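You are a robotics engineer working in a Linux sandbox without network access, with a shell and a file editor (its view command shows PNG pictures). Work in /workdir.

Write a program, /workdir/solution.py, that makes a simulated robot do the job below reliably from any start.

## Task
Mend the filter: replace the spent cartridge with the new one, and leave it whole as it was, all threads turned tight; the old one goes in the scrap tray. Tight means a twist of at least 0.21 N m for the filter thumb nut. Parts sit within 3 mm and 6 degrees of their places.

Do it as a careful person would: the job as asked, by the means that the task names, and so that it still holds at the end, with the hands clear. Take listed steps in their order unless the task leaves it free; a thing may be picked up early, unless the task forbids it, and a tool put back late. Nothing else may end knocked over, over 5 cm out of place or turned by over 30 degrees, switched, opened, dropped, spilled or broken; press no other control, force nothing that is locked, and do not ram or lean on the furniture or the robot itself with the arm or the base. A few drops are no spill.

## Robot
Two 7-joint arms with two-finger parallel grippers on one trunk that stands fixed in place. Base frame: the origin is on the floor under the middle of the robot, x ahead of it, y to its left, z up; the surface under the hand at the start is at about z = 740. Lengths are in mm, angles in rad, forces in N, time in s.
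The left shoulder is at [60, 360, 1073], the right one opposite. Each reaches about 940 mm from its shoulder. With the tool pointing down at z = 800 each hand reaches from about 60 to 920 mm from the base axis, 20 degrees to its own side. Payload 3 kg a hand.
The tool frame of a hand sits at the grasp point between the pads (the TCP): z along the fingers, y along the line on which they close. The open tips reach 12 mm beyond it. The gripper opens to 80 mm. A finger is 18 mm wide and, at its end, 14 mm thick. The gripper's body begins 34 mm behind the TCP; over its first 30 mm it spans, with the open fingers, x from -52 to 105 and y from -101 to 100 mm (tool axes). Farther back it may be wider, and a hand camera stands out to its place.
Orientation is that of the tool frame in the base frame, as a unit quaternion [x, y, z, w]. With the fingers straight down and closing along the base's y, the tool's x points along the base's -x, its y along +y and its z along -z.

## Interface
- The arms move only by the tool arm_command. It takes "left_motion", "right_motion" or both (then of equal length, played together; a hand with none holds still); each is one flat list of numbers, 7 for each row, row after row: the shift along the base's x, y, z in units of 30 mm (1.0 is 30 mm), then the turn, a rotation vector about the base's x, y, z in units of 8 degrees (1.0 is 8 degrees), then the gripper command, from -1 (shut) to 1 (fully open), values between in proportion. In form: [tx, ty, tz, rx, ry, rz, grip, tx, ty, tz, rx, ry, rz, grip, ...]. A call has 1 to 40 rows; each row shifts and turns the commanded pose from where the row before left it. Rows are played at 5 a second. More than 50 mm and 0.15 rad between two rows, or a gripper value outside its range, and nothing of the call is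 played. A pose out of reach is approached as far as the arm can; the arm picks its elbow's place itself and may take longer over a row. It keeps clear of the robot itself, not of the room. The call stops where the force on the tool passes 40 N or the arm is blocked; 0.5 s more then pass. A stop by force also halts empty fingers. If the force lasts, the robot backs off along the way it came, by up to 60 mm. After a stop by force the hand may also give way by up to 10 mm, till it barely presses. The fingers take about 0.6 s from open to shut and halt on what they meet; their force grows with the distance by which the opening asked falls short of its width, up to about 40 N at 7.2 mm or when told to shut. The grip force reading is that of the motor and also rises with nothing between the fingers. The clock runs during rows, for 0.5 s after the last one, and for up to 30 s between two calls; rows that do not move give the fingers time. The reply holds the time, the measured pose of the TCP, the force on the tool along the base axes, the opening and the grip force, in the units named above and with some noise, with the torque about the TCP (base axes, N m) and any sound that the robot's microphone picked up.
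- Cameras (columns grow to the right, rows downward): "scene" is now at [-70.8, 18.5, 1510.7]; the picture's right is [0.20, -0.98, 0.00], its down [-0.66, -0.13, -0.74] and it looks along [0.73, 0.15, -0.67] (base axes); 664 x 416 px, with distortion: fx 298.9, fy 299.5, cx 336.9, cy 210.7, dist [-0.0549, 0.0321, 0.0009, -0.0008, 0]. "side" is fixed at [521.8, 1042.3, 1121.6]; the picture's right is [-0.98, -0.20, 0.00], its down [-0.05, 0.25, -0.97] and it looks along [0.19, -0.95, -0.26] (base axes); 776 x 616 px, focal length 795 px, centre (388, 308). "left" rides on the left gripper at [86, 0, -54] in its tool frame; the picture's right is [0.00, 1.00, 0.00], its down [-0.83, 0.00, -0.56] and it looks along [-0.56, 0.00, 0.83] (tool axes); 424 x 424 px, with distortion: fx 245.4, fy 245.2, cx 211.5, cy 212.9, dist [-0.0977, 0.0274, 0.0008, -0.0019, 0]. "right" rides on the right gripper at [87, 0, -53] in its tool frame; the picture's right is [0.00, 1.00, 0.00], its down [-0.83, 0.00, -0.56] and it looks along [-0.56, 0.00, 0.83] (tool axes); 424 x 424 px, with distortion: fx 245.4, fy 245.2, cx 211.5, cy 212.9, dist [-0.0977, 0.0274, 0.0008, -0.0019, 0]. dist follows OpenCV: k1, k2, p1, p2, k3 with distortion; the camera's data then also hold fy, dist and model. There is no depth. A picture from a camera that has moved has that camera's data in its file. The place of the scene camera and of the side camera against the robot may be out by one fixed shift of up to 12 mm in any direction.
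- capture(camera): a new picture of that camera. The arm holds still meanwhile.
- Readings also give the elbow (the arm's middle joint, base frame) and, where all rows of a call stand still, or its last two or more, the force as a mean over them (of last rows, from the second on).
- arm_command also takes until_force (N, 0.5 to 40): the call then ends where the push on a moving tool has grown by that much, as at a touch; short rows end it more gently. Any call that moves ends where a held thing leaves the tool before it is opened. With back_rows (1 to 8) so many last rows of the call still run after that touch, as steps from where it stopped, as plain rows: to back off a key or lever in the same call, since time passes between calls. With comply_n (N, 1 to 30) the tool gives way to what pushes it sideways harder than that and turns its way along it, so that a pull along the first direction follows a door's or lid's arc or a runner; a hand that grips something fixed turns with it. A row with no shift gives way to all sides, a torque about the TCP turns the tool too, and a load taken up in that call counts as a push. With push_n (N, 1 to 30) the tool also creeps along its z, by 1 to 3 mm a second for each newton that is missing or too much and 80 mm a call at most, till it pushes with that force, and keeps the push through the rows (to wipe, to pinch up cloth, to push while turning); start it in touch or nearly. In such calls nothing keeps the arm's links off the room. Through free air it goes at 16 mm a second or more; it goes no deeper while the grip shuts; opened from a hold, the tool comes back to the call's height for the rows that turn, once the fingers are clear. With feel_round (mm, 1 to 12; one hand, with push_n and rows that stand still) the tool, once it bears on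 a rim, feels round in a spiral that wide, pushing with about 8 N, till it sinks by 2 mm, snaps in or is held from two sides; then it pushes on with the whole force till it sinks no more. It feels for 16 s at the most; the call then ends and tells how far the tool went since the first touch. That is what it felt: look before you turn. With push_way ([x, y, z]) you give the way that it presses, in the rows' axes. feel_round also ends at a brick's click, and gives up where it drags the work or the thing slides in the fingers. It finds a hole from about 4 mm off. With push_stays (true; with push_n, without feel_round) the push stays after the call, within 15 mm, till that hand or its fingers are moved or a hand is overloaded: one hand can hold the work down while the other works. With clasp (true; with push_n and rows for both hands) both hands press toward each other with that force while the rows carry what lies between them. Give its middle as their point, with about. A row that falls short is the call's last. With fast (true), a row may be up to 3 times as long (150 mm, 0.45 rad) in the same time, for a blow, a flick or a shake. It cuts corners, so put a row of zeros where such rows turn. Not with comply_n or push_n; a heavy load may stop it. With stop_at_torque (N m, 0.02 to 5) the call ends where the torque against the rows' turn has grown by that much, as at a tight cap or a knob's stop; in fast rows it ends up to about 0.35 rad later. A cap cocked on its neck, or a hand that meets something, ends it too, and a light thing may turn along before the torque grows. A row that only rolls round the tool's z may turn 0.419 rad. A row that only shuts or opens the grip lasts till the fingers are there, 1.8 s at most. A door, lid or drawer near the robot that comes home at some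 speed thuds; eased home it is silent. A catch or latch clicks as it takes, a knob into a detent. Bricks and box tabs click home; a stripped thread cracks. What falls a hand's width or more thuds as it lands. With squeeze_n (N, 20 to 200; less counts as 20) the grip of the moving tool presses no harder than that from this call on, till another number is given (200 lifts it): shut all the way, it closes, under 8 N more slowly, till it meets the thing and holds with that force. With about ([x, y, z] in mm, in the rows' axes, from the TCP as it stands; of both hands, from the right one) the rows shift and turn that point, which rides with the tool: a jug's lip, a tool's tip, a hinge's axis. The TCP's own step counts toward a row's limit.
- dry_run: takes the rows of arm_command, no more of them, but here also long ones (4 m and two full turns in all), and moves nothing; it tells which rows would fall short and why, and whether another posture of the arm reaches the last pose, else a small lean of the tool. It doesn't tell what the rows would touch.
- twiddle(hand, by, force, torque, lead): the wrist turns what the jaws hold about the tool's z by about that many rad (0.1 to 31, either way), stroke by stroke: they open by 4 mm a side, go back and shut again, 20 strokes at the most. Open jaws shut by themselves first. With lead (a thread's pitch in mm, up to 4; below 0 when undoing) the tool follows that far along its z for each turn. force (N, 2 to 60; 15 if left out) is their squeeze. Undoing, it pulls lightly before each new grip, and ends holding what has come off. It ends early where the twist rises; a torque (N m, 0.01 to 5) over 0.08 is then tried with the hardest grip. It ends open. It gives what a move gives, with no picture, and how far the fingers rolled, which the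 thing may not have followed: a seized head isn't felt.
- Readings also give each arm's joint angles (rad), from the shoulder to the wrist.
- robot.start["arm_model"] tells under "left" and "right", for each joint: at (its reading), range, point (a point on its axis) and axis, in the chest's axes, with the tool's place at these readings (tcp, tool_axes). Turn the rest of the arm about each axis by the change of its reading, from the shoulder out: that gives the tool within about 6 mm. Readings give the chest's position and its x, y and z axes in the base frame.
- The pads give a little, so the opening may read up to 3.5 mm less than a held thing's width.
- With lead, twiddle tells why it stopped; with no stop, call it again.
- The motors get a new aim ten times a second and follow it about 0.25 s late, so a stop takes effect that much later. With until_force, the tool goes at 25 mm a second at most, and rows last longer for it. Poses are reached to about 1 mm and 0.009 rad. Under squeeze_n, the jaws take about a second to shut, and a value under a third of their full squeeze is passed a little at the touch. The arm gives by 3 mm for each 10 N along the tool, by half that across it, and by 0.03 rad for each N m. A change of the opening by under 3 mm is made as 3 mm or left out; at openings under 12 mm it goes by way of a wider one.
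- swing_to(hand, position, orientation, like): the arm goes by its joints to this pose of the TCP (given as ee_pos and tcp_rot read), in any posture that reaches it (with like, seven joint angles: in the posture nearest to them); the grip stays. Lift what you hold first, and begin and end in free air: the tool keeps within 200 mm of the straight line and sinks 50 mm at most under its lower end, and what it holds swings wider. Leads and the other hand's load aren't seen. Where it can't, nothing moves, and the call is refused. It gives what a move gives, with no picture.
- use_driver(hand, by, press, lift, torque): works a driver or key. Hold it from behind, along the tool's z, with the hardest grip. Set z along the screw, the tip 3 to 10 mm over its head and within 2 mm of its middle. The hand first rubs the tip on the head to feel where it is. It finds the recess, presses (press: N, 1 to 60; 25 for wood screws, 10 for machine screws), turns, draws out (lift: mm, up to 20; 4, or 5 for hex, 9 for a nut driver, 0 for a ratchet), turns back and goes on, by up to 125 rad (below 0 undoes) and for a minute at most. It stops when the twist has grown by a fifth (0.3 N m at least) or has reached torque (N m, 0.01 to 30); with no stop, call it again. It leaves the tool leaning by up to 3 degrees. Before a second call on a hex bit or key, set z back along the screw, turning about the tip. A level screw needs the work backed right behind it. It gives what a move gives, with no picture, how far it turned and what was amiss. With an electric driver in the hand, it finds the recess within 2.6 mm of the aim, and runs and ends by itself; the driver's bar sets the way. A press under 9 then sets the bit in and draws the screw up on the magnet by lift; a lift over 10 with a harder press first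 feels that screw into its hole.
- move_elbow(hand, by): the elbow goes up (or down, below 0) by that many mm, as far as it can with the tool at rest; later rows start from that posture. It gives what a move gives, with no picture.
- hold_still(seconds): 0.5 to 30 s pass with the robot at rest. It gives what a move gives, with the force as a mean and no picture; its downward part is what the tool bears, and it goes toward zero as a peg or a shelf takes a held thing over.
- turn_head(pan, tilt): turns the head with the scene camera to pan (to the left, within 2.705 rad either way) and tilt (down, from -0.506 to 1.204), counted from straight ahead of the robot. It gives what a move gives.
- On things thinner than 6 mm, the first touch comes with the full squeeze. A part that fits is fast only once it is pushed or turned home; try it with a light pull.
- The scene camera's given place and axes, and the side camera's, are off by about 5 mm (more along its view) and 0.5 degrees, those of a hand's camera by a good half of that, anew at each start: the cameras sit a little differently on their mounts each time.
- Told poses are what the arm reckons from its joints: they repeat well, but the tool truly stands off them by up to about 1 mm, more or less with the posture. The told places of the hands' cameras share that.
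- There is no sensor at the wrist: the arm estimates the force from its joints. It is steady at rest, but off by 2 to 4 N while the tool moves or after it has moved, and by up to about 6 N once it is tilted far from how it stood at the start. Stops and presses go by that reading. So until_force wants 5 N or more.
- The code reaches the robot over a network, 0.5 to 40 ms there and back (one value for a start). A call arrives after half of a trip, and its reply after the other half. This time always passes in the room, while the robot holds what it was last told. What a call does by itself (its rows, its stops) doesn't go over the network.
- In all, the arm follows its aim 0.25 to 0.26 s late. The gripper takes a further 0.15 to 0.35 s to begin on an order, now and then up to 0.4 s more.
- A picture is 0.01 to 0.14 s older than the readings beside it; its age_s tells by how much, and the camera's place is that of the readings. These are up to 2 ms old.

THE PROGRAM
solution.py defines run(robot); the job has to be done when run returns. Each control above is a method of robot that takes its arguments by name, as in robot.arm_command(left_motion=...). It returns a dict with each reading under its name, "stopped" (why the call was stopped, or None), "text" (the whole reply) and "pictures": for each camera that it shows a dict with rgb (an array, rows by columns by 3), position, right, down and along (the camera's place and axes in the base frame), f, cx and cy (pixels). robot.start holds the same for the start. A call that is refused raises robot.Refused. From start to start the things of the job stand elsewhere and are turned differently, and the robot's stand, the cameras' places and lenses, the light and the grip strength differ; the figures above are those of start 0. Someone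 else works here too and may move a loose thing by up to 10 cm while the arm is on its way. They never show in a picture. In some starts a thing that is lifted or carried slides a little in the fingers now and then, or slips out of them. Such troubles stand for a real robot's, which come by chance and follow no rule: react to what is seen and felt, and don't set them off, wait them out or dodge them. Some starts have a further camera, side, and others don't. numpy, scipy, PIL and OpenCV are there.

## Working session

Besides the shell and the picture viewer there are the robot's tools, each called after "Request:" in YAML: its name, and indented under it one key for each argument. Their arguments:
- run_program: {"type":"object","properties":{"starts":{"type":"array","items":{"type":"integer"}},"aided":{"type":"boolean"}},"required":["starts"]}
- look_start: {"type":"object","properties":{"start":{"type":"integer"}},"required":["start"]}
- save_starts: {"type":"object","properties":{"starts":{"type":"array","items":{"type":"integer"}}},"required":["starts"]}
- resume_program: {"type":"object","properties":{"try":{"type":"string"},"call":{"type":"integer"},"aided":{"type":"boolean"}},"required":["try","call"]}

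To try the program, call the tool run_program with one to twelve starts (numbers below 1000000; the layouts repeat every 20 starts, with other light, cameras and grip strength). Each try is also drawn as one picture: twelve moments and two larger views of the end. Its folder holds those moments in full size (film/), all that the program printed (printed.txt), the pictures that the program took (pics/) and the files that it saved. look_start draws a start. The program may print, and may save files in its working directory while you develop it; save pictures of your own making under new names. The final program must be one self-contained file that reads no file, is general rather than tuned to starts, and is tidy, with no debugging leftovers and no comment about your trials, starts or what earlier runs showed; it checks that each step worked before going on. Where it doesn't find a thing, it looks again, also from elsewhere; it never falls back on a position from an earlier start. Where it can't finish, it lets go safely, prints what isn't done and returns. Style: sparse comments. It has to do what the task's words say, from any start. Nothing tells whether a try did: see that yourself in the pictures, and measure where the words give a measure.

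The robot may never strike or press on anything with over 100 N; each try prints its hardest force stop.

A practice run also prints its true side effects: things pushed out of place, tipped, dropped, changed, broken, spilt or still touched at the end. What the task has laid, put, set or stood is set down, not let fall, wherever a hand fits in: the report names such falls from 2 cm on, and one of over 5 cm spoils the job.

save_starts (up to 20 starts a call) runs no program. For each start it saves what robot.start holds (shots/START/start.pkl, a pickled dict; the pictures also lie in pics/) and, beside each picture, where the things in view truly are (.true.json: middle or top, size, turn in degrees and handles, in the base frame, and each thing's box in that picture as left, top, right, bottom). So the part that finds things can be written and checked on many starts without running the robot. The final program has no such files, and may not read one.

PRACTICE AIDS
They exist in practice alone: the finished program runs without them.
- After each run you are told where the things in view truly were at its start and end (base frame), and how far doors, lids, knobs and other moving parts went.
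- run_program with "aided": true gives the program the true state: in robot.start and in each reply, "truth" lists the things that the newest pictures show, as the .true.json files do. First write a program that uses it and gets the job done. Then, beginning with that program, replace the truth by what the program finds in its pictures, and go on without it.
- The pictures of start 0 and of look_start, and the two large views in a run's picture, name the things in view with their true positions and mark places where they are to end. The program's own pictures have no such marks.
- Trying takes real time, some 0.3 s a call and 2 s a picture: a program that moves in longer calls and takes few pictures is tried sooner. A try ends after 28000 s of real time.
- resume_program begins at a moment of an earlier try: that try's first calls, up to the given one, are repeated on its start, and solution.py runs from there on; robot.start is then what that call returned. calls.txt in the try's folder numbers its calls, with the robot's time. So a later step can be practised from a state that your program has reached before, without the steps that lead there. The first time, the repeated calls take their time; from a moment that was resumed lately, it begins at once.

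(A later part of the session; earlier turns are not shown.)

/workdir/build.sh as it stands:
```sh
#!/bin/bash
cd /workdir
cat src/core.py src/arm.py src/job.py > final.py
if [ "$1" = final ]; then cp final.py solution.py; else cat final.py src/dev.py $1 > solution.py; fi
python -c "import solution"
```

```bash
cd /workdir && sed -n 1,430p src/job.py
```

```text
# ---------------------------------------------------------------- the job

TIGHT = 0.25  # N m, a margin over the 0.21 that is asked for
ALL_ROUND = np.arange(-180, 180, 15.0)
TILTS = (0, 45, -45, 20, -20, 35, -35, -50, 10, -10, 55)
Grasp = namedtuple('Grasp', 'cost at angles width opening axis')


def release_tilt(part, tilt):
    """The tool's tilt for letting go of a part that is upright at `tilt`, and how far the part then leans."""
    stances, slack = (((0, 35), (90, 22), (180, 35)), 11) if part.tall else (((0, 22), (180, 22)), 70)
    for lean, highest in stances:
        wanted = tilt - lean * np.sign(tilt)
        chosen = np.clip(wanted, -50, highest)
        if abs(wanted - chosen) <= slack:
            return chosen, lean + abs(wanted - chosen)
    return 0, np.inf


class Job:
    def __init__(self, robot):
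        self.robot = robot
        self.bench = Bench()
        self.arms = [Arm(robot, 'left'), Arm(robot, 'right')]
        self.doubted = self.gauged = np.zeros(6)
        self.empty_grips = []

    # ------------------------------------------------------------ getting about

    def travel(self, goal, angles, retries=2):
        """Takes the tool to the goal, or as near over it as is clear. A load goes low and slowly."""
        arm = self.arm
        n = int(max(apart(goal, arm.at) / 20, np.max(np.abs(angles - arm.angles)) / 7)) + 2
        points, turns = arm.arc(goal, n), np.linspace(arm.angles, angles, n)
        need = np.array([p[2] + self.bench.rise(arm.points(p, a), 13, 19) for p, a in zip(points, turns)])
        if need.max() > 1200:
            raise OutOfReach('there is no clear way')
        need[1:], need[:-1] = np.maximum(need[1:], need[:-1]), np.maximum(need[:-1], need[1:])
        need = np.maximum(need, min(arm.at[2], goal[2]) if arm.part else points[:, 2])
        need[[0, -1]] = np.maximum(need[[0, -1]], points[[0, -1], 2])
        steps = np.arange(n)
        points[:, 2] = np.max(need - 25 * abs(steps[:, None] - steps), 1)
        if points[0, 2] > arm.at[2] + 1:
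            arm.lift(points[0, 2] - arm.at[2], 15 if arm.part else 25)
        try:
            arm.cruise(list(zip(points, turns))[1:], retries > 0)
        except OutOfReach:
            if not retries:
                raise
            self.untwist()
            self.travel(goal, angles, retries - 1)

    def untwist(self):
        """Rises into free air and brings the arm back to its usual posture there."""
        arm = self.arm
        with suppress(OutOfReach):
            arm.lift(max(self.bench.rise(arm.points(arm.at, arm.angles), 150, 70), 0), 25)
            arm.swing(arm.at, arm.angles)

    def retire(self):
        """Takes the empty hand out of the way, and the arm back to its usual posture."""
        with suppress(OutOfReach, Blocked):
            self.travel(self.arm.home, np.zeros(2))
            if not self.arm.twisted():
                return
        self.arm.swing(self.arm.home, (0, 0))

    def use(self, arm, precisely=True):
        if arm is not self.arm:
            self.retire()
            self.arm = arm
        if precisely and arm.mount is None:
            self.calibrate()

    def peer(self, point, distance, slant, yaws=(0,)):
        """A picture of the point from that distance and slant, at the first yaw that leaves the hand clear."""
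        arm, options = self.arm, []
        arm.opening = 80.0
        ways = [(yaw, 0) for yaw in yaws if yaw in arm.windings(point, yaw)]
        for yaw, tilt in ways + [(arm.bearing(point), tilt) for tilt in (10, 20, 30, 40, 50)]:
            off = np.radians(max(slant - tilt, min(slant, 28)))
            sight = Arm.CAMERA + distance * np.array([-np.sin(off), 0, np.cos(off)])
            at = point[:3] - orientation(yaw, tilt).apply(sight)
            rise = max(self.bench.rise(arm.points(at, (yaw, tilt)), 13, 19), 0)
            if arm.spans(at + rise * UP, (yaw, tilt), 8):
                options.append((rise + len(options) + 3 * tilt, at, np.array([yaw, tilt], float)))
        if not options:
            raise OutOfReach(f'the {arm.side} hand can\'t get a look')
        arm.aim = min(options, key=lambda option: option[0])[1:]
        self.travel(*arm.aim)
        return arm.look()

    def overview(self):
        return self.peer(self.bench.place(-90, 0), 470, 26)

    def scene(self):
        return View(self.robot.capture(camera='scene')['pictures']['scene'])

    # ------------------------------------------------------------ finding things

    def first_looks(self):
        yield self.scene()
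        for self.arm in self.arms:
            yield self.peer(np.array([600.0, 120.0 * self.arm.sign, TABLE]), 500, 30)
            self.retire()
        for pan in (0.0, 0.5, -0.5):
            self.robot.turn_head(pan=pan, tilt=0.8)
            yield self.scene()

    def survey(self):
        bench = self.bench
        for self.arm in self.arms:
            self.retire()
        for view in self.first_looks():
            guess = best(bench.search(bench.head, view))
            if guess.score < POSSIBLE:
                continue
            self.use(min(self.arms, key=lambda arm: apart(arm.shoulder, guess.pose)), False)
            for shift in ([-90, 0, 0], [-110, 60, 0], [-110, -60, 0]):
                view = self.peer(guess.pose[:3] + shift, 490, 26)
                head = best(bench.search(bench.head, view, guess.pose))
                board = best(bench.search(bench.board, view, guess.pose))
                tray = best(bench.search(bench.tray, view))
                if min(head.score, board.score, tray.score) > LIKELY:
                    bench.put_head(head.pose)
                    bench.board.pose, bench.tray.pose = board.pose, tray.pose
                    new = best(bench.search(bench.new, view))
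                    bench.new.pose = new.pose if new.score > LIKELY else None
                    return
        raise Stuck('the filter, its board or the scrap tray was not found')

    def calibrate(self):
        """Finds how the hand's camera sits on its mount, from pictures of the filter from several sides."""
        arm, bench = self.arm, self.bench
        for _ in range(3):
            views = []
            for yaw, distance in ((0, 200), (65, 200), (65, 135), (0, 135), (-75, 135), (-75, 200)):
                slant = np.degrees(np.arcsin(Arm.CAMERA[0] / distance))
                yaw += 0.3 * arm.bearing(bench.head.pose)
                views.append(self.peer(np.r_[bench.head.pose[:2], 890], distance, slant, [yaw]))
                if len(views) == 1:
                    bench.track(bench.head, views[0], 2)
            tops = [part for part in bench.stack if part is not bench.bowl][-1:]
            head, slack = (self.gauged, 0.7) if apart(self.gauged, bench.head.pose) < 12 else (bench.head.pose, 5)

            def model(x):
                for view in views:
                    view.remount(x[:6])
                edges = outline(bench.head.shape, views, x[6:12])
                for part in tops:
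                    edges += outline(part.shape, views, np.r_[x[6:8], part.pose[2] + x[12], UP])
                return edges
            spread = [3, 3, 3, 0.01, 0.01, 0.01, slack, slack, 0, 0.1, 0.1, 0, 0.3]
            x = settle(model, np.r_[np.zeros(6), head, 0], spread, (12, 10, 8, 6, 4, 3, 2.5, 2.5))
            model(x)
            if min(agreement(bench.head.shape, view, x[6:12])[0] for view in views) > POSSIBLE:
                arm.mount, self.gauged = x[:6], np.r_[x[6:9], unit(x[9:12])]
                bench.put_head(self.gauged.copy())
                return
            bench.refresh(self.overview())
        raise Stuck('the filter can\'t be seen well enough')

    def examine(self, part, guess, bar=LIKELY):
        """Two close looks at a part that lies loose; sets its pose if they agree."""
        bench = self.bench
        for aside in (0, 50, -50):
            views = [self.peer(guess, 150 + part.height, 16)]
            matches = bench.search(part, views[0], guess)
            if best(matches).score < POSSIBLE:
                return False
            moved, guess = apart(matches[0].pose, guess), matches[0].pose
            if moved > 45:
                continue
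            part.pose, lying = guess, 30 < lean_of(guess) < 150
            way = lying * azimuth(guess[3:]) + aside
            yaws = sorted(range(-90, 91, 30), key=lambda yaw: abs((yaw - way + 90) % 180 - 90))
            views.append(self.peer(guess, 112 + 0.8 * part.height, 44, yaws))
            views = [bench.unexplained(view, part) for view in views]
            matches = [m for m in matches if apart(m.pose, guess) < 30] + bench.search(part, views[1], guess, 30)
            score, part.pose = self.weigh(part, views, matches)
            worse, better = sorted(merit(part, view, part.pose) for view in views)
            if score > bar and worse > bar - 0.12 or better > bar + 0.13 and worse > 0.2:
                if part is bench.bowl and lying:
                    self.find_closed_end(views)
                return True
            part.pose = None
        return False

    def find_closed_end(self, views):
        """Points the lying bowl's axis at its closed end; in doubt away from the robot, as it is easily stood up."""
        bowl = self.bench.bowl
        bowl.pose = max((bowl.pose, bowl.pose * [1, 1, 1, -1, -1, -1]),
                        key=lambda pose: sum(open_foot(view, pose) for view in views) + 0.005 * pose[3])

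    def weigh(self, part, views, matches):
        """Of several readings of a part, the one that all views bear out best; it may lean on something."""
        resting = []
        for _, pose in matches:
            score, fitted = refine(part, views, pose, np.add(part.spread(pose), [0, 0, 0.7, 0, 0, 0]))
            fitted[2] = pose[2]
            resting.append(Match(score + part.handicap(fitted), fitted))
        resting.sort(key=lambda m: -m.score)
        plain, odd = resting[0], []
        for _, pose in resting[:5]:
            score, pose = refine(part, views, pose, [10, 10, 10, .4, .4, .4], (12, 10, 8, 6, 4, 3, 2.5))
            differs = abs(lean_of(pose) - lean_of(plain.pose)) > 7 or abs(pose[2] - plain.pose[2]) > 5
            if differs and self.bench.propped(part, pose):
                odd.append(Match(score + part.handicap(pose) - 0.07, pose))
        return best([plain, *odd])

    def veiled(self, view):
        """Whether the plate's yellow is dulled, as it is behind the bowl."""
        head = self.bench.head.pose
        near = azimuth(view.eye - head[:3])
        disc = np.r_[head[:2], self.bench.plate.seat - 3] + 17 * heading(near + np.arange(-80, 81, 10))
        base = np.r_[head[:2], BASE] + 55 * heading(near + np.arange(-60, 61, 10))
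        return view.blue(base) - view.blue(disc) < 0.8

    def height_on_rod(self, part, views):
        """The best match of a part that is threaded on the rod; its seat is favoured."""
        rises = np.arange(0, ROD_TOP + part.height / 2 - part.seat + 1)
        poses = self.bench.seated(part) + rises[:, None] * np.eye(6)[2]
        scores = np.mean([agreement(part.shape, view, poses) for view in views], 0)
        k = np.argmax(scores + 0.03 * (rises == 0))
        return Match(scores[k], poses[k])

    def examine_rod(self, part):
        """Looks at the filter from three sides; sets the part's pose if it is on the rod."""
        bench, views = self.bench, []
        for yaw, distance, slant in ((-55, 210, 30), (55, 190, 34), (0, 145, 38)):
            views.append(self.peer(np.r_[bench.head.pose[:2], 890], distance, slant, [yaw]))
            if len(views) == 1 and not bench.track(bench.head, views[0], 2):
                bench.refresh(self.overview())
                raise Setback('the filter is not where it was')
            part.pose = self.height_on_rod(part, views).pose
        head = refine(bench.head, views, bench.head.pose, bench.head.spread(bench.head.pose))
        if head.score < POSSIBLE:
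            raise Setback('the filter is not where it was')
        bench.put_head(head.pose)
        if part is bench.bowl:
            part.pose = self.seat_bowl() if sum(self.veiled(view) for view in views) > 1 else None
        else:
            match = self.height_on_rod(part, views)
            part.pose = match.pose if match.score > POSSIBLE else None
        return part.pose is not None

    def seat_bowl(self):
        """Feels how high the clear bowl sits. If it hangs on the rod's tip, centres it and lets it down first."""
        arm, bench, bowl = self.arm, self.bench, self.bench.bowl
        seated = bowl.pose = bench.seated(bowl)
        top, axis = seated[2] + bowl.height / 2, seated[:3] * [1, 1, 0]
        for tries, across in enumerate((0, 90, 0, 90, 0)):
            angles = np.array([arm.bearing(seated) - across * arm.sign, 0])
            spot = axis - 18 * heading(angles[0]) + (top + 12 - 8) * UP
            self.travel(spot + 105 * UP, angles)
            arm.jaws(6)
            excess = arm.lower(spot, 5) - 8
            arm.lift(30)
            arm.jaws(80)
            if excess < 3:
                return seated if excess > -4 else None
            if excess < 10 or tries == 4:
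                return seated + excess * np.eye(6)[2]
            grip = axis + (seated[2] + bowl.grips[0]) * UP
            arm.follow([(np.r_[axis[:2], arm.at[2]], angles)])
            arm.lower(grip + excess * UP, 5)
            arm.jaws(0, 20)
            arm.lower(grip, 1.5)
            arm.jaws(80)
            arm.lift(50)

    def lookouts(self, yaw):
        """Pictures that between them cover the table."""
        yield self.overview()
        places = (-260, 0), (-260, 280), (-260, -280), (60, -250), (60, 250), (-100, 400), (-100, -430), (230, -300)
        for place in places:
            point = self.bench.place(*place)
            nearer = min(self.arms, key=lambda arm: apart(arm.shoulder, point))
            if apart(self.arm.shoulder, point) > 850 or apart(nearer.home, point) < 170:
                self.use(nearer, False)
            with suppress(OutOfReach):
                yield self.peer(point, 380, 22, [yaw * np.sign(self.arm.bearing(point)), 0])

    def locate(self, part):
        """Finds a part afresh, with the hand that is then to move it."""
        bench = self.bench
        if self.arm.twisted():
            self.retire()
        if part in bench.stack:
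            self.use(self.arm_for(part, bench.seated(part)))
            if self.examine_rod(part):
                return
            bench.stack.remove(part)
        if not (self.comb(part, 0, LIKELY) or self.comb(part, 50, 0.4)):
            raise Stuck(f'the {part.name} was not found')

    def comb(self, part, yaw, bar):
        """Searches the table and the rod for a part; True once a close look matches it better than the bar."""
        bench, refuted = self.bench, [pose for sought, pose in self.empty_grips if sought is part]
        for count, view in enumerate(self.lookouts(yaw)):
            bench.refresh(view)
            guesses = [] if part.pose is None else [part.pose]
            part.pose = None
            for score, pose in bench.search(part, view):
                tries = sum(apart(pose, other) < 40 for other in refuted + 2 * guesses)
                if score > POSSIBLE and tries < 2:
                    guesses.append(pose)
            for guess in guesses[:2]:
                self.use(self.arm_for(part, guess))
                with suppress(OutOfReach):
                    if self.examine(part, guess, bar):
                        return True
                part.pose = None
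                refuted.append(guess)
            if count == 0 and len(bench.stack) == len(bench.under(part)):
                self.use(self.arm_for(part, bench.seated(part)))
                if self.examine_rod(part):
                    bench.stack.append(part)
                    return True
        return False

    def arm_for(self, part, pose):
        """The left arm, unless the right one gets better to the part at that pose, or on to where it belongs."""
        bench = self.bench
        goal = bench.tray.pose if part is bench.spent else np.r_[bench.head.pose[:2], ROD_TOP + part.height]
        tilt = -45 if part.tall and 30 < lean_of(pose) < 150 else part.tilt
        if part is bench.spent and apart(pose, goal) < 60:
            tilt = 0

        def fitness(arm):
            def gets_to(target, tilt):
                return arm.spans(target[:3] + 20 * UP, (arm.bearing(target), tilt), 5)
            return (gets_to(pose, max(0.6 * tilt, 0)), gets_to(goal, 0.6 * part.tilt), part not in arm.unfit,
                    arm.suits(pose[:3] + 23 * UP, tilt), arm.side == 'left')
        return max(self.arms, key=fitness)

    # ------------------------------------------------------------ taking

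    def grasps(self, arm, part, pose):
        """Ways to take a part at this pose; those are cheap from which it can well be stood up."""
        centre, axis, lean = pose[:3], pose[3:], lean_of(pose)
        level = not 12 < lean < 155
        ways = ALL_ROUND if level else azimuth(axis) + np.array([0, 180, 20, 200, -20, 160])
        for yaw, tilt in product(arm.windings(centre, *ways), TILTS):
            skew = 0 if level else abs(axis @ heading(yaw + 90))
            upright_at = (tilt + np.degrees(np.arctan2(axis @ heading(yaw), axis[2])) * (lean > 12) + 180) % 360 - 180
            last_tilt, last_lean = release_tilt(part, upright_at)
            cost = abs(tilt) / 4 + arm.awkward(centre, yaw, tilt) + 600 * skew
            if abs(upright_at - part.tilt) > 3:
                cost += 60 + 3 * last_lean * (abs(upright_at) < 175) + abs(last_tilt - part.tilt * (last_lean < 45))
            if tilt > 0 or abs(yaw - arm.bearing(centre)) > 90:
                cost += 600 * arm.cramped(centre + 23 * UP, abs(tilt))
            width = 2 * part.radius
            heights = [np.interp(90 - abs(90 - abs(upright_at)), (0, 45), part.grips) - 20 * skew * part.tall]
            if lean > 155:
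                heights[0] *= -1
            elif part.tall and last_lean > 45:
                heights = part.height * np.array([0.1, -0.1, 0.33, -0.33])
            elif part.tall or lean < 12 or abs(upright_at) < 25:
                width = part.width
            else:
                heights = [np.mean(part.profile[part.profile[:, 0] > part.radius - 1, 1])]
            for k, height in enumerate(heights if np.isfinite(cost) else []):
                yield Grasp(cost + 20 * k, centre + height * axis, np.array([yaw, tilt], float),
                            width, width + 30 * skew, axis)

    def clear_grasps(self, arm, part, pose, without=(), dearest=np.inf):
        """The grasps that have room, the cheapest first, with the fingers opened as far as there is room for."""
        lean = lean_of(pose)
        poses = [pose, pose * [1, 1, 1, -1, -1, -1]] if part.two_ended and lean > 25 else [pose]
        for grasp in sorted((g for pose in poses for g in self.grasps(arm, part, pose)), key=lambda g: g.cost):
            if grasp.cost > dearest or not arm.spans(grasp.at, grasp.angles):
                continue
            for opening in np.minimum([grasp.opening + 26, grasp.opening + 12], 80):
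                swept = np.concatenate([arm.points(grasp.at, grasp.angles, w, False) for w in (opening, grasp.width)])
                rise = self.bench.rise(swept, 4, 2, [part, *without])
                if rise < (8 if part.tall or 12 < lean < 155 else 2.5):
                    yield grasp._replace(at=grasp.at + max(rise, 0) * UP, opening=opening)
                    break

    def choose_grasp(self, part, *without):
        for grasp in self.clear_grasps(self.arm, part, part.pose, without):
            if self.arm.reaches([(grasp.at + 70 * UP, grasp.angles), (grasp.at, grasp.angles)]):
                return grasp
        return None

    def confirm(self, part):
        """Checks that a part is still there, unless a fresh search has already refuted that doubt."""
        thing = self.bench.head if part in self.bench.stack else part
        if apart(thing.pose, self.doubted) < 3:
            return
        view = self.arm.look(close=thing is part)
        seen = refine(thing, [view], thing.pose, [5, 5, 0, 0, 0, 0])
        if view.share(thing) > 0.7 and (seen.score < 0.4 or apart(seen.pose, thing.pose) > 4):
            self.doubted = thing.pose.copy()
            raise Setback(f'the {thing.name} has moved')

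    def take(self, part):
        if part is self.bench.nut and part in self.bench.stack:
            return self.unscrew()
        grasp = self.choose_grasp(part)
        if grasp is None:
            return self.make_room(part)
        self.approach(part, grasp)
        self.grip(part, grasp)
        if abs(self.upright_tilt()) > 174:
            self.turn_over()

    def approach(self, part, grasp):
        self.arm.opening = grasp.opening
        self.travel(grasp.at + max(part.height - 30, 45) * UP, grasp.angles)
        self.confirm(part)
        if self.arm.lower(grasp.at, 5) > 3:
            raise Blocked(f'the hand met something at the {part.name}')
        if part not in self.bench.stack:
            self.confirm(part)

    def grip(self, part, grasp):
        width = self.arm.jaws(0)
        if width < 8 and part not in self.bench.stack:
            self.empty_grips.append((part, part.pose))
            part.pose = None
        if abs(width - grasp.width + 1) > 4:
            raise Setback(f'the fingers missed the {part.name}')
        part.pose[3:] = grasp.axis
        self.lifted(part)
```

```bash
cd /workdir && sed -n 431,840p src/job.py
```

```text
    def turn_over(self):
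        """Passes the held part to the other hand, which takes it by its other end."""
        giver, part = self.arm, self.arm.part
        taker, = (arm for arm in self.arms if arm is not giver)

        def pose(arm, distance, bank=90):
            return (np.array([430.0, 50 + distance * arm.sign, 1000.0]),
                    np.array([90 * (arm is giver), 0, bank]) * -arm.sign)
        taker.opening = min(part.width + 26, 80)
        try:
            for self.arm in (giver, taker):
                at, angles = pose(self.arm, 220, 0)
                self.travel(at, angles[:2])
                with suppress(OutOfReach):
                    self.arm.swing(at, angles)
        finally:
            self.arm = giver
        try:
            giver.follow([pose(giver, 160), pose(giver, giver.hold[2])], 25)
            taker.follow([pose(taker, 160), pose(taker, part.grips[0] + 35)], 25)
            touched = taker.follow([pose(taker, part.grips[0])], 5, until_force=12)
            if touched or abs(taker.jaws(0, 20) - part.width) > 5:
                taker.jaws(80)
                raise Setback(f'the {part.name} could not be passed on')
            taker.grasp(part, turned(giver.turn, giver.hold, giver.at))
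            giver.jaws(80)
            taker.jaws(0)
        finally:
            self.arm, idle = (giver, taker) if giver.part else (taker, giver)
            for arm in (idle, self.arm):
                arm.unbank(pose(arm, 160), pose(arm, 220, 0))
            self.arm, busy = idle, self.arm
            self.use(busy, False)

    def lifted(self, part):
        self.arm.grasp(part, part.pose)
        part.pose = None
        if part in self.bench.stack:
            self.bench.stack.remove(part)

    def make_room(self, part):
        """Moves away what keeps the hand from this part, a loose one or the top of the filter, or lifts it clear."""
        bench = self.bench
        near = [p for p in bench.loose() if p is not part and apart(p.pose, part.pose) < 320]
        blocking = [p for p in near if self.choose_grasp(part, p)]
        if not blocking and self.choose_grasp(part, *near):
            blocking = near
        for other in sorted(blocking, key=lambda p: apart(p.pose, part.pose)):
            if self.examine(other, other.pose) and self.choose_grasp(other):
                self.take(other)
                self.set_aside()
                break
        else:
            if part.tall and 80 < lean_of(part.pose) < 100 and self.ease_out(part):
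                self.set_aside()
            elif bench.stack and part not in bench.stack and self.choose_grasp(part, *bench.stack):
                top = bench.stack[-1]
                self.persist(self.throw_out if top is bench.spent else self.take_off, top)
        raise Setback(f'there was no room to take the {part.name}')

    def ease_out(self, part):
        """Takes a part that lies along a low wall: one finger reaches over the wall and rolls it clear first."""
        arm, bench = self.arm, self.bench
        for distance, side in product((18, 26), (90, -90)):
            shift = distance * heading(azimuth(part.pose[3:]) + side)
            rolled = part.pose + np.r_[shift, 0, 0, 0]
            for grasp in self.clear_grasps(arm, part, rolled) if bench.has_room(part, rolled, 0.95) else ():
                over = grasp._replace(at=np.r_[(grasp.at - shift)[:2], part.pose[2] + 12 + 0.55 * part.radius],
                                      opening=part.width + 12)
                path = [(over.at + shift, grasp.angles), (grasp.at, grasp.angles)]
                square = grasp.angles[1] == 0 and abs(heading(grasp.angles[0]) @ shift) < 1
                if (square and bench.rise(arm.points(over.at, over.angles, over.opening), 4, 1, [part]) < 0.5
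                        and arm.reaches(path)):
                    self.approach(part, over)
                    arm.follow(path, 3)
                    part.pose = rolled
                    self.grip(part, grasp)
                    return True
        return False

    def grip_nut(self):
        arm, bench = self.arm, self.bench
        at = np.r_[bench.head.pose[:2], bench.nut.pose[2] + bench.nut.grips[0]]
        arm.opening = 48.0
        self.travel(at, np.array([arm.bearing(at) - 30 * arm.sign, 0]))
        if arm.lower(at, 5) > 3:
            raise Setback('the hand met something at the thumb nut')

    def unscrew(self):
        arm, nut = self.arm, self.bench.nut
        self.grip_nut()
        for force in (30, 30, 30, 40, 50, 60):
            stopped = arm.twiddle(by=-31.0, force=force, lead=-1.25)
            if stopped:
                break
        if 'come off' not in (stopped or '') or abs(arm.jaws(0) - nut.width) > 4:
            raise Setback('the thumb nut did not come off')
        nut.pose = np.r_[arm.at - nut.grips[0] * UP, UP]
        self.lifted(nut)

    # ------------------------------------------------------------ putting down

    def upright_tilt(self):
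        return np.degrees(np.arctan2(-self.arm.hold[3], -self.arm.hold[5]))

    def placing(self, spots, handy=False):
        """A pose of the tool that puts the held part down on one of the spots, if need be handy for the next grasp."""
        arm, part = self.arm, self.arm.part
        tilt, lean = release_tilt(part, self.upright_tilt())
        lying = 80 < lean < 100
        for spot, floor in zip(spots, self.bench.floor(spots)):
            def cost(yaw):
                axis = orientation(yaw, tilt).apply(arm.hold[3:])
                return abs(azimuth(axis)) if lying else arm.awkward(spot, yaw, tilt)
            for yaw in sorted(arm.windings(spot, *ALL_ROUND), key=cost)[:12]:
                angles = np.array([yaw, tilt])
                pose = turned(orientation(*angles), arm.hold)
                at = np.r_[spot[:2], floor + part.rest(lean_of(pose))] - pose[:3]
                pose[:3] += at
                if handy and not any(self.clear_grasps(self.arm_for(part, pose), part, pose, (), 55 + 105 * lying)):
                    continue
                points = arm.points(at, angles, part.width + 20)
                overhang = np.clip(floor - points[:, 2].min(), 0, 0 if part.tall else 12) * UP
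                at += overhang
                if (self.bench.rise(points + overhang, 6, 0) < 0.5
                        and arm.reaches([(at + 60 * UP, angles), (at, angles)])):
                    return at, angles
        return None, None

    def set_down(self, at, angles):
        arm, part = self.arm, self.arm.part
        self.travel(at, angles)
        if not 0 < arm.lower(at - (16 + arm.slid) * UP, 1.5) < 44 + arm.slid:
            raise Setback(f'the {part.name} did not come to stand')
        self.let_go()

    def let_go(self):
        arm, part = self.arm, self.arm.part
        part.pose = turned(arm.turn, arm.hold, arm.at)
        arm.jaws(min(arm.reading('gripper_width') + 26, 80))
        arm.lift(max(self.bench.rise(arm.points(arm.at, arm.angles), 20, 15), 15), 10)

    def free_spots(self, part, tilt=0, next_tilt=0):
        """Bare places, the handiest for letting go and for taking again at these tilts first."""
        bench = self.bench
        before_board = product((-180, -210, -240, -270), range(-330, 331, 15))
        on_board = product((-60, -20, 20), range(-240, -170, 15)) if part.tilt else []
        spots = np.array([bench.place(*spot) for spot in (*before_board, *on_board)])
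        room = [(bench.head.pose, 200), (bench.tray.pose, 170)]
        room += [(p.pose, 155 if p.tall or part.tall else 90) for p in bench.loose()]
        if part.tall:
            visits = [(self.arm, bench.tray.pose)]
            if bench.new in bench.loose():
                visits.append((self.arm_for(bench.new, bench.new.pose), bench.new.pose))
            room += [(arm.wrist(at, (0.6 * arm.bearing(at), 45)), 155) for arm, at in visits]
        elif bench.bowl in bench.stack:
            room.append((self.free_spots(bench.bowl)[0], 155))
        cost = apart(spots, bench.head.pose) + sum(6 * np.maximum(wanted - apart(spots, at), 0) for at, wanted in room)
        cost += sum(4 * np.maximum(abs(apart(spots, arm.shoulder) - 560) - 180, 0) for arm in self.arms)
        cost += [1200 * (not self.arm.suits(spot + 60 * UP, tilt))
                 + 500 * (not any(arm.suits(spot + 60 * UP, next_tilt) for arm in self.arms)) for spot in spots]
        return spots[np.argsort(cost)[np.arange(13) ** 2]]

    def set_aside(self):
        """Puts the held part on a free spot, or else where the hand is."""
        arm, part = self.arm, self.arm.part
        tilt, lean = release_tilt(part, self.upright_tilt())
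        spots = self.free_spots(part, tilt, -45 if 80 < lean < 100 else part.tilt)
        for attempt in range(3):
            at, angles = self.placing(spots, handy=part.tall and attempt == 0)
            if at is not None:
                return self.set_down(at, angles)
            if attempt == 1:
                self.untwist()
        arm.lower(np.r_[arm.at[:2], TABLE], 2.5)
        self.let_go()
        arm.unfit.add(part)
        raise Setback(f'there was no free place for the {part.name}')

    def scrap(self):
        arm, bench = self.arm, self.bench
        for _ in range(3):
            aim = bench.tray.pose[:3].copy()
            at, angles = self.placing([aim, aim + 15 * unit(arm.at - aim)])
            if at is None:
                break
            self.travel(at + 85 * UP, np.minimum(angles, (np.inf, 20)))
            bench.track(bench.tray, arm.look(), 8)
            if apart(bench.tray.pose, aim) < 1:
                return self.set_down(at, angles)
        self.set_aside()

    # ------------------------------------------------------------ building up

    def check_hold(self):
        """Measures how far the part has slid down in the fingers."""
        arm, part = self.arm, self.arm.part
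        if arm.reading('gripper_width') < arm.gripped - 3 and self.foot() > ROD_TOP:
            raise Setback(f'the {part.name} is barely held')
        turn = Rot.from_quat(arm.reading('tcp_rot'))
        slides = np.arange(-2, part.height / 2 + 12 + turn.apply(arm.hold[:3])[2] + part.tilt / 9, 0.5)
        if len(slides) < 12:
            return
        poses = turned(turn, arm.hold, arm.reading('ee_pos')) - slides[:, None] * np.eye(6)[2]
        scores = agreement(part.shape[:1], arm.look(close=True), poses)
        if scores.max() > max(POSSIBLE, scores[slides <= 2].max() + 0.06):
            arm.slid += slides[scores.argmax()]
            arm.hold[:3] -= slides[scores.argmax()] * turn.inv().apply(UP)

    def over_rod(self, angles, foot):
        """Where the TCP is when the held part's foot is on the rod's axis at that height."""
        pose = turned(orientation(*angles), self.arm.hold)
        return np.r_[self.bench.head.pose[:2], foot + self.arm.part.height / 2] - pose[:3]

    def fit(self):
        """Threads the held part onto the rod."""
        arm, bench, part = self.arm, self.bench, self.arm.part
        seat = part.seat - part.height / 2 + 8 * (part is bench.nut)
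        for yaw in sorted(np.arange(-90, 91, 15.0), key=lambda y: arm.awkward(bench.head.pose, y, part.tilt)):
            angles = np.array([yaw, part.tilt], float)
            low, high = self.over_rod(angles, seat), self.over_rod(angles, ROD_TOP + 20)
            if (bench.rise(arm.points(low, angles, part.width + 20, False), 2, 0) < 3
                    and arm.reaches([(high, angles), (low, angles)])):
                break
        else:
            arm.unfit.add(part)
            self.set_aside()
            raise Setback(f'the {arm.side} hand can\'t bring the {part.name} to the rod')
        self.travel(high - 3.4 * part.tilt * heading(yaw), angles)
        self.check_hold()
        bench.track(bench.head, arm.look(), 4 if part.tilt else 1.5)
        self.travel(self.over_rod(angles, ROD_TOP + 20), angles)
        if part.tilt:
            self.check_hold()
        for shift in (0, -4, 4):
            arm.follow([(self.over_rod(angles, min(self.foot(), ROD_TOP + 8)) + shift * heading(yaw), angles)], 10)
            if self.thread(seat):
                break
            arm.lift(6)
        else:
            raise Setback(f'the {part.name} did not go onto the rod')
        if part is bench.nut and self.foot() < part.seat - part.height / 2 + 2:
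            raise Setback('the thumb nut slid past the thread')
        bench.stack.append(part)
        self.let_go()

    def thread(self, seat):
        """Lowers the held part to its seat, feeling round where it catches; True if it got past the rod's tip."""
        arm = self.arm
        past = seat + 9 if arm.part is self.bench.bowl else ROD_TOP - 6
        for feels in range(4):
            if not arm.lower(arm.at - (self.foot() - seat + 12 + arm.slid) * UP, 2.5):
                raise Setback(f'the {arm.part.name} did not come to rest on the filter')
            if self.foot() > seat + 3:
                self.check_hold()
            if self.foot() < seat + 4 or feels >= (3 if self.foot() < past else 1):
                return self.foot() < past
            arm.send([[0] * 6] * 3, push_n=10, feel_round=5, push_way=[0, 0, -1])
            arm.adopt(arm.reply)
            arm.lift(1)

    def foot(self):
        arm = self.arm
        return turned(arm.turn, arm.hold, arm.at)[2] - arm.part.height / 2

    def run_down(self):
        """Screws the nut on until it bears; True if it is then at its seat."""
        arm, nut = self.arm, self.bench.nut
        self.grip_nut()
        for _ in range(5):
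            if arm.twiddle(by=31.0, force=30, lead=1.25, torque=0.33):
                break
        arm.jaws(50)
        if not self.examine_rod(nut):
            raise Setback('the thumb nut is not on the rod')
        return nut.pose[2] - nut.seat <= 2

    def twist(self):
        """Rolls the tool a little clockwise and returns the torque that it then feels."""
        self.arm.send([[0, 0, 0, 0, 0, -2.5 / 8]])
        return self.arm.reading('torque')[2]

    def pull_tight(self):
        """A last firm stroke; True if the nut resists it with more than the twist that the task asks for."""
        arm = self.arm
        self.grip_nut()
        idle = np.mean([self.twist() for _ in range(8)][1:])
        arm.jaws(0, 200)
        felt = [self.twist() - idle for _ in range(6)]
        while len(felt) < 14 and np.mean(felt[-5:]) < TIGHT:
            felt.append(self.twist() - idle)
        arm.jaws(50)
        arm.adopt(arm.reply)
        return np.mean(felt[-5:]) >= TIGHT

    # ------------------------------------------------------------ the steps

    def recover(self, setback=None):
        """Gets the hand empty and clear."""
        arm = self.arm
        if isinstance(setback, (OutOfReach, Blocked)) and arm.aim:
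            arm.balked = [*arm.balked[-2:], arm.aim]
        if arm.part:
            return self.set_aside()
        slip = isinstance(setback, Slip)
        arm.jaws(80 if slip else min(max(arm.opening, arm.reading('gripper_width') + 16), 80))
        with suppress(OutOfReach):
            arm.lift(max(min(990 - arm.at[2], 150), 0), 15)
        if isinstance(setback, OutOfReach):
            self.retire()
        if slip and apart(arm.at, self.bench.head.pose) < 50:
            self.bench.stack.append(setback.part)

    def persist(self, step, *parts):
        """Repeats a step until it reports that it is done."""
        trouble = None
        for _ in range(12):
            try:
                if trouble:
                    self.recover(trouble)
                trouble = None
                if step(*parts):
                    return
            except Setback as setback:
                trouble = setback
                print('Setback:', setback)
        raise Stuck(trouble or 'it does not stay in place')

    def take_off(self, part):
        bench = self.bench
        self.locate(part)
        if part not in bench.stack and lean_of(part.pose) < 5 and apart(part.pose, bench.head.pose) > 150:
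            return True
        self.take(part)
        upright = abs(self.upright_tilt() - part.tilt) < 3
        self.set_aside()
        return upright

    def throw_out(self, part):
        self.locate(part)
        if part not in self.bench.stack and self.bench.in_tray(part):
            return True
        self.take(part)
        self.scrap()

    def put_on(self, part):
        bench = self.bench
        self.locate(part)
        if part in bench.stack and part.pose[2] - part.seat < {bench.nut: 12, bench.bowl: 2}.get(part, 6):
            return True
        lean = lean_of(part.pose)
        ready = part not in bench.stack and (lean < 4 or part.two_ended and abs(lean - 90) < 4)
        missing = [p for p in bench.under(part) if p not in bench.stack]
        if missing and ready and apart(part.pose, bench.head.pose) > 150:
            self.persist(self.put_on, missing[0])
            return False
        if ready and part.tilt:
            bench.track(bench.head, self.peer(bench.seated(part), 260, 19), 1)
        self.take(part)
        if ready and not missing and abs(self.upright_tilt() - part.tilt) < 3:
            self.fit()
        else:
            self.set_aside()
        return False

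    def screw_on(self, part):
        if not self.put_on(part):
            return False
        if self.run_down():
            return self.pull_tight()
        self.persist(self.take_off, part)
        self.persist(self.take_off, self.bench.bowl)
        return False

    def steps(self):
        b = self.bench
        return [('take off the thumb nut', self.take_off, b.nut), ('take off the bowl', self.take_off, b.bowl),
                ('take off the pressure plate', self.take_off, b.plate),
                ('put the spent cartridge in the scrap tray', self.throw_out, b.spent),
                ('fit the new cartridge', self.put_on, b.new), ('fit the pressure plate', self.put_on, b.plate),
                ('fit the bowl', self.put_on, b.bowl), ('screw the thumb nut tight', self.screw_on, b.nut),
                ('see that the spent cartridge is still in the tray', self.throw_out, b.spent)]

    def finish(self):
        """Leaves the hand empty and out of the way."""
        for _ in range(2):
            try:
                if self.arm.part or self.arm.opening < 20:
                    self.recover()
                return self.retire()
            except (Setback, Stuck, self.robot.Refused) as error:
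                print('While clearing the hand:', error)


def run(robot):
    job = Job(robot)
    todo = job.steps()
    try:
        job.survey()
        while todo:
            job.persist(*todo[0][1:])
            todo.pop(0)
        print('The filter has its new cartridge and is tight; the spent one is in the scrap tray.')
    except (Setback, Stuck, robot.Refused) as error:
        print(f'Stopped, because {error}. Not done:', '; '.join(name for name, _, _ in todo))
    job.finish()
```

```bash
cd /workdir && ./build.sh final && cp final.py final_v3.py && awk 'length>120' final.py | wc -l && cmp final.py solution.py && grep -n "open(\|pickle\|truth" solution.py; python -m pyflakes solution.py 2>&1 | head
```

```text
0
python3.13: No module named pyflakes
```

Request:
run_program:
  starts: [182,183,184,185,186,187,188,190,191,192,193,194]
  aided: false

```text
start 182: the program ran to its end; ended at 812 s after 308 calls; force stops 0; side effects: none; picture: runs/058_start182/film.png
truly, at the start (base frame, mm): filter head middle [622.0, 20.0, 828.0], turned -98.0 degrees; new cartridge middle [596.0, -178.0, 786.0], turned -169.0 degrees; pressure plate middle [622.0, 20.0, 874.0], turned -98.0 degrees; filter bowl middle [622.0, 20.0, 840.0], turned -98.0 degrees; filter thumb nut middle [622.0, 20.0, 896.0], turned -98.0 degrees; spent cartridge middle [622.0, 20.0, 828.0], turned -98.0 degrees; scrap top [590.0, 231.0, 753.0], turned -91.0 degrees; scrap tray middle [590.0, 231.0, 764.0], turned -91.0 degrees; filter parts board middle [627.0, 30.0, 744.0], turned -91.0 degrees
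truly, at the end (base frame, mm): filter head middle [621.0, 20.0, 828.0], turned -99.0 degrees; new cartridge middle [621.0, 20.0, 828.0], turned -154.0 degrees; pressure plate middle [622.0, 20.0, 874.0], turned -101.0 degrees; filter bowl middle [621.0, 20.0, 840.0], turned -100.0 degrees; filter thumb nut middle [621.0, 20.0, 896.0], turned -97.0 degrees; spent cartridge middle [578.0, 226.0, 790.0], turned -85.0 degrees; scrap top [590.0, 230.0, 753.0], turned -91.0 degrees
The filter has its new cartridge and is tight; the spent one is in the scrap tray.

start 183: the program ran to its end; ended at 813 s after 298 calls; force stops 0; side effects: none; picture: runs/058_start183/film.png
truly, at the start (base frame, mm): filter head middle [638.0, 53.0, 828.0], turned -97.0 degrees; new cartridge middle [558.0, -112.0, 786.0], turned -78.0 degrees; pressure plate middle [638.0, 53.0, 874.0], turned -97.0 degrees; filter bowl middle [638.0, 53.0, 840.0], turned -97.0 degrees; filter thumb nut middle [638.0, 53.0, 896.0], turned -97.0 degrees; spent cartridge middle [638.0, 53.0, 828.0], turned -97.0 degrees; scrap top [644.0, 245.0, 753.0], turned -93.0 degrees; scrap tray middle [644.0, 245.0, 764.0], turned -93.0 degrees; filter parts board middle [675.0, 43.0, 744.0], turned -93.0 degrees
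truly, at the end (base frame, mm): filter head middle [639.0, 53.0, 828.0], turned -97.0 degrees; new cartridge middle [638.0, 52.0, 828.0], turned -63.0 degrees; pressure plate middle [639.0, 53.0, 874.0], turned -103.0 degrees; filter bowl middle [639.0, 52.0, 840.0], turned -98.0 degrees; filter thumb nut middle [639.0, 53.0, 896.0], turned -99.0 degrees; spent cartridge middle [631.0, 243.0, 790.0], turned -87.0 degrees; scrap top [644.0, 245.0, 753.0], turned -93.0 degrees
The filter has its new cartridge and is tight; the spent one is in the scrap tray.

start 184: the program ran to its end; ended at 848 s after 318 calls; force stops 0; side effects: none; picture: runs/058_start184/film.png
truly, at the start (base frame, mm): filter head middle [640.0, 125.0, 828.0], turned -76.0 degrees; new cartridge middle [645.0, -73.0, 786.0], turned 135.0 degrees; pressure plate middle [640.0, 125.0, 874.0], turned -76.0 degrees; filter bowl middle [640.0, 125.0, 840.0], turned -76.0 degrees; filter thumb nut middle [640.0, 125.0, 896.0], turned -76.0 degrees; spent cartridge middle [640.0, 125.0, 828.0], turned -76.0 degrees; scrap top [595.0, 292.0, 753.0], turned -87.0 degrees; scrap tray middle [595.0, 292.0, 764.0], turned -87.0 degrees; filter parts board middle [645.0, 94.0, 744.0], turned -87.0 degrees
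truly, at the end (base frame, mm): filter head middle [640.0, 125.0, 828.0], turned -76.0 degrees; new cartridge middle [639.0, 124.0, 828.0], turned 150.0 degrees; pressure plate middle [640.0, 124.0, 874.0], turned -76.0 degrees; filter bowl middle [639.0, 124.0, 840.0], turned -76.0 degrees; filter thumb nut middle [640.0, 125.0, 896.0], turned 112.0 degrees; spent cartridge middle [589.0, 291.0, 790.0], turned -56.0 degrees; scrap top [595.0, 292.0, 753.0], turned -87.0 degrees
Setback: the thumb nut has moved
The filter has its new cartridge and is tight; the spent one is in the scrap tray.

start 185: the program ran to its end; ended at 824 s after 301 calls; force stops 0; side effects: none; picture: runs/058_start185/film.png
truly, at the start (base frame, mm): filter head middle [727.0, 63.0, 828.0], turned -74.0 degrees; new cartridge middle [632.0, -71.0, 786.0], turned -85.0 degrees; pressure plate middle [727.0, 63.0, 874.0], turned -74.0 degrees; filter bowl middle [727.0, 63.0, 840.0], turned -74.0 degrees; filter thumb nut middle [727.0, 63.0, 896.0], turned -74.0 degrees; spent cartridge middle [727.0, 63.0, 828.0], turned -74.0 degrees; scrap top [675.0, 262.0, 753.0], turned -86.0 degrees; scrap tray middle [675.0, 262.0, 764.0], turned -86.0 degrees; filter parts board middle [730.0, 65.0, 744.0], turned -86.0 degrees
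truly, at the end (base frame, mm): filter head middle [727.0, 63.0, 828.0], turned -75.0 degrees; new cartridge middle [728.0, 63.0, 828.0], turned -86.0 degrees; pressure plate middle [727.0, 62.0, 874.0], turned -76.0 degrees; filter bowl middle [728.0, 62.0, 840.0], turned -76.0 degrees; filter thumb nut middle [727.0, 63.0, 896.0], turned -68.0 degrees; spent cartridge middle [664.0, 257.0, 790.0], turned -60.0 degrees; scrap top [675.0, 262.0, 753.0], turned -86.0 degrees
The filter has its new cartridge and is tight; the spent one is in the scrap tray.

start 186: the program ran to its end; ended at 858 s after 325 calls; force stops 0; side effects: none; picture: runs/058_start186/film.png
truly, at the start (base frame, mm): filter head middle [716.0, -9.0, 828.0], turned -84.0 degrees; new cartridge middle [554.0, -253.0, 786.0], turned 62.0 degrees; pressure plate middle [716.0, -9.0, 874.0], turned -84.0 degrees; filter bowl middle [716.0, -9.0, 840.0], turned -84.0 degrees; filter thumb nut middle [716.0, -9.0, 896.0], turned -84.0 degrees; spent cartridge middle [716.0, -9.0, 828.0], turned -84.0 degrees; scrap top [643.0, 174.0, 753.0], turned -91.0 degrees; scrap tray middle [643.0, 174.0, 764.0], turned -91.0 degrees; filter parts board middle [679.0, -27.0, 744.0], turned -91.0 degrees
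truly, at the end (base frame, mm): filter head middle [716.0, -9.0, 828.0], turned -84.0 degrees; new cartridge middle [716.0, -10.0, 828.0], turned 77.0 degrees; pressure plate middle [715.0, -10.0, 874.0], turned -83.0 degrees; filter bowl middle [716.0, -10.0, 840.0], turned -84.0 degrees; filter thumb nut middle [716.0, -9.0, 896.0], turned -106.0 degrees; spent cartridge middle [632.0, 177.0, 790.0], turned -82.0 degrees; scrap top [642.0, 174.0, 753.0], turned -91.0 degrees
The filter has its new cartridge and is tight; the spent one is in the scrap tray.

start 187: the program ran to its end; ended at 830 s after 298 calls; force stops 0; side effects: none; picture: runs/058_start187/film.png
truly, at the start (base frame, mm): filter head middle [615.0, -1.0, 828.0], turned -112.0 degrees; new cartridge middle [582.0, -140.0, 786.0], turned 137.0 degrees; pressure plate middle [615.0, -1.0, 874.0], turned -112.0 degrees; filter bowl middle [615.0, -1.0, 840.0], turned -112.0 degrees; filter thumb nut middle [615.0, -1.0, 896.0], turned -112.0 degrees; spent cartridge middle [615.0, -1.0, 828.0], turned -112.0 degrees; scrap top [618.0, 175.0, 753.0], turned -96.0 degrees; scrap tray middle [618.0, 175.0, 764.0], turned -96.0 degrees; water filter leaflet middle [913.0, 230.0, 873.0], turned -91.0 degrees; filter parts board middle [636.0, -29.0, 744.0], turned -96.0 degrees
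truly, at the end (base frame, mm): filter head middle [614.0, 0.0, 828.0], turned -112.0 degrees; new cartridge middle [613.0, 0.0, 828.0], turned 167.0 degrees; pressure plate middle [614.0, -1.0, 874.0], turned -111.0 degrees; filter bowl middle [614.0, -1.0, 840.0], turned -112.0 degrees; filter thumb nut middle [614.0, 0.0, 896.0], turned 88.0 degrees; spent cartridge middle [598.0, 177.0, 790.0], turned -105.0 degrees; scrap top [617.0, 175.0, 753.0], turned -96.0 degrees
The filter has its new cartridge and is tight; the spent one is in the scrap tray.

start 188: the program ran to its end; ended at 825 s after 306 calls; force stops 0; side effects: none; picture: runs/058_start188/film.png
truly, at the start (base frame, mm): filter head middle [671.0, 48.0, 828.0], turned -96.0 degrees; new cartridge middle [648.0, -155.0, 786.0], turned 74.0 degrees; pressure plate middle [671.0, 48.0, 874.0], turned -96.0 degrees; filter bowl middle [671.0, 48.0, 840.0], turned -96.0 degrees; filter thumb nut middle [671.0, 48.0, 896.0], turned -96.0 degrees; spent cartridge middle [671.0, 48.0, 828.0], turned -96.0 degrees; scrap top [653.0, 232.0, 753.0], turned -93.0 degrees; scrap tray middle [653.0, 232.0, 764.0], turned -93.0 degrees; filter parts board middle [683.0, 30.0, 744.0], turned -93.0 degrees
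truly, at the end (base frame, mm): filter head middle [668.0, 48.0, 828.0], turned -96.0 degrees; new cartridge middle [669.0, 48.0, 828.0], turned 89.0 degrees; pressure plate middle [668.0, 48.0, 874.0], turned -107.0 degrees; filter bowl middle [668.0, 48.0, 840.0], turned -96.0 degrees; filter thumb nut middle [668.0, 48.0, 896.0], turned -99.0 degrees; spent cartridge middle [641.0, 234.0, 790.0], turned -81.0 degrees; scrap top [651.0, 233.0, 753.0], turned -93.0 degrees
The filter has its new cartridge and is tight; the spent one is in the scrap tray.

start 190: the program ran to its end; ended at 826 s after 302 calls; force stops 0; side effects: none; picture: runs/058_start190/film.png
truly, at the start (base frame, mm): filter head middle [674.0, 65.0, 828.0], turned -76.0 degrees; new cartridge middle [585.0, -197.0, 786.0], turned 78.0 degrees; pressure plate middle [674.0, 65.0, 874.0], turned -76.0 degrees; filter bowl middle [674.0, 65.0, 840.0], turned -76.0 degrees; filter thumb nut middle [674.0, 65.0, 896.0], turned -76.0 degrees; spent cartridge middle [674.0, 65.0, 828.0], turned -76.0 degrees; scrap top [664.0, 237.0, 753.0], turned -99.0 degrees; scrap tray middle [664.0, 237.0, 764.0], turned -99.0 degrees; filter parts board middle [673.0, 33.0, 744.0], turned -99.0 degrees
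truly, at the end (base frame, mm): filter head middle [668.0, 67.0, 828.0], turned -77.0 degrees; new cartridge middle [668.0, 67.0, 828.0], turned 92.0 degrees; pressure plate middle [668.0, 68.0, 874.0], turned -76.0 degrees; filter bowl middle [668.0, 66.0, 840.0], turned -78.0 degrees; filter thumb nut middle [668.0, 67.0, 896.0], turned -67.0 degrees; spent cartridge middle [640.0, 233.0, 790.0], turned -57.0 degrees; scrap top [660.0, 240.0, 753.0], turned -99.0 degrees
The filter has its new cartridge and is tight; the spent one is in the scrap tray.

start 191: the program ran to its end; ended at 825 s after 309 calls; force stops 0; side effects: none; picture: runs/058_start191/film.png
truly, at the start (base frame, mm): filter head middle [723.0, 80.0, 828.0], turned -105.0 degrees; new cartridge middle [701.0, -97.0, 786.0], turned -58.0 degrees; pressure plate middle [723.0, 80.0, 874.0], turned -105.0 degrees; filter bowl middle [723.0, 80.0, 840.0], turned -105.0 degrees; filter thumb nut middle [723.0, 80.0, 896.0], turned -105.0 degrees; spent cartridge middle [723.0, 80.0, 828.0], turned -105.0 degrees; scrap top [700.0, 257.0, 753.0], turned -92.0 degrees; filter parts board middle [732.0, 55.0, 744.0], turned -92.0 degrees; scrap tray middle [700.0, 257.0, 764.0], turned -92.0 degrees
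truly, at the end (base frame, mm): filter head middle [722.0, 80.0, 828.0], turned -106.0 degrees; new cartridge middle [721.0, 79.0, 828.0], turned -29.0 degrees; pressure plate middle [722.0, 79.0, 874.0], turned -106.0 degrees; filter bowl middle [723.0, 79.0, 840.0], turned -105.0 degrees; filter thumb nut middle [722.0, 80.0, 896.0], turned -99.0 degrees; spent cartridge middle [687.0, 256.0, 790.0], turned -93.0 degrees; scrap top [700.0, 257.0, 753.0], turned -92.0 degrees
Setback: the new cartridge has moved
The filter has its new cartridge and is tight; the spent one is in the scrap tray.

start 192: the program ran to its end; ended at 830 s after 309 calls; force stops 0; side effects: none; picture: runs/058_start192/film.png
truly, at the start (base frame, mm): filter head middle [655.0, -69.0, 828.0], turned -108.0 degrees; new cartridge middle [524.0, -135.0, 786.0], turned 43.0 degrees; pressure plate middle [655.0, -69.0, 874.0], turned -108.0 degrees; filter bowl middle [655.0, -69.0, 840.0], turned -108.0 degrees; filter thumb nut middle [655.0, -69.0, 896.0], turned -108.0 degrees; spent cartridge middle [655.0, -69.0, 828.0], turned -108.0 degrees; scrap top [607.0, 117.0, 753.0], turned -93.0 degrees; scrap tray middle [607.0, 117.0, 764.0], turned -93.0 degrees; water filter leaflet middle [902.0, 154.0, 873.0], turned -90.0 degrees
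truly, at the end (base frame, mm): filter head middle [654.0, -69.0, 828.0], turned -108.0 degrees; new cartridge middle [655.0, -70.0, 828.0], turned 44.0 degrees; pressure plate middle [655.0, -69.0, 874.0], turned -108.0 degrees; filter bowl middle [655.0, -70.0, 840.0], turned -108.0 degrees; filter thumb nut middle [654.0, -69.0, 896.0], turned -91.0 degrees; spent cartridge middle [592.0, 116.0, 790.0], turned -93.0 degrees; scrap top [607.0, 117.0, 753.0], turned -93.0 degrees
The filter has its new cartridge and is tight; the spent one is in the scrap tray.

start 193: the program ran to its end; ended at 818 s after 296 calls; force stops 0; side effects: none; picture: runs/058_start193/film.png
truly, at the start (base frame, mm): filter head middle [755.0, 89.0, 828.0], turned -96.0 degrees; new cartridge middle [706.0, -124.0, 786.0], turned -142.0 degrees; pressure plate middle [755.0, 89.0, 874.0], turned -96.0 degrees; filter bowl middle [755.0, 89.0, 840.0], turned -96.0 degrees; filter thumb nut middle [755.0, 89.0, 896.0], turned -96.0 degrees; spent cartridge middle [755.0, 89.0, 828.0], turned -96.0 degrees; scrap top [708.0, 285.0, 753.0], turned -92.0 degrees
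truly, at the end (base frame, mm): filter head middle [754.0, 89.0, 828.0], turned -96.0 degrees; new cartridge middle [755.0, 88.0, 828.0], turned -126.0 degrees; pressure plate middle [755.0, 89.0, 874.0], turned -96.0 degrees; filter bowl middle [755.0, 88.0, 840.0], turned -96.0 degrees; filter thumb nut middle [754.0, 89.0, 896.0], turned -97.0 degrees; spent cartridge middle [701.0, 280.0, 790.0], turned -84.0 degrees; scrap top [708.0, 285.0, 753.0], turned -92.0 degrees
The filter has its new cartridge and is tight; the spent one is in the scrap tray.

start 194: the program ran to its end; ended at 867 s after 355 calls; force stops 0; side effects: none; picture: runs/058_start194/film.png
truly, at the start (base frame, mm): filter head middle [606.0, -15.0, 828.0], turned -82.0 degrees; new cartridge middle [601.0, -239.0, 786.0], turned -61.0 degrees; pressure plate middle [606.0, -15.0, 874.0], turned -82.0 degrees; filter bowl middle [606.0, -15.0, 840.0], turned -82.0 degrees; filter thumb nut middle [606.0, -15.0, 896.0], turned -82.0 degrees; spent cartridge middle [606.0, -15.0, 828.0], turned -82.0 degrees; scrap top [604.0, 202.0, 753.0], turned -90.0 degrees; scrap tray middle [604.0, 202.0, 764.0], turned -90.0 degrees
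truly, at the end (base frame, mm): filter head middle [606.0, -15.0, 828.0], turned -82.0 degrees; new cartridge middle [607.0, -15.0, 828.0], turned -46.0 degrees; pressure plate middle [606.0, -15.0, 874.0], turned -75.0 degrees; filter bowl middle [606.0, -16.0, 840.0], turned -82.0 degrees; filter thumb nut middle [606.0, -15.0, 896.0], turned -60.0 degrees; spent cartridge middle [601.0, 204.0, 790.0], turned -80.0 degrees; scrap top [604.0, 202.0, 753.0], turned -90.0 degrees
The filter has its new cartridge and is tight; the spent one is in the scrap tray.
```

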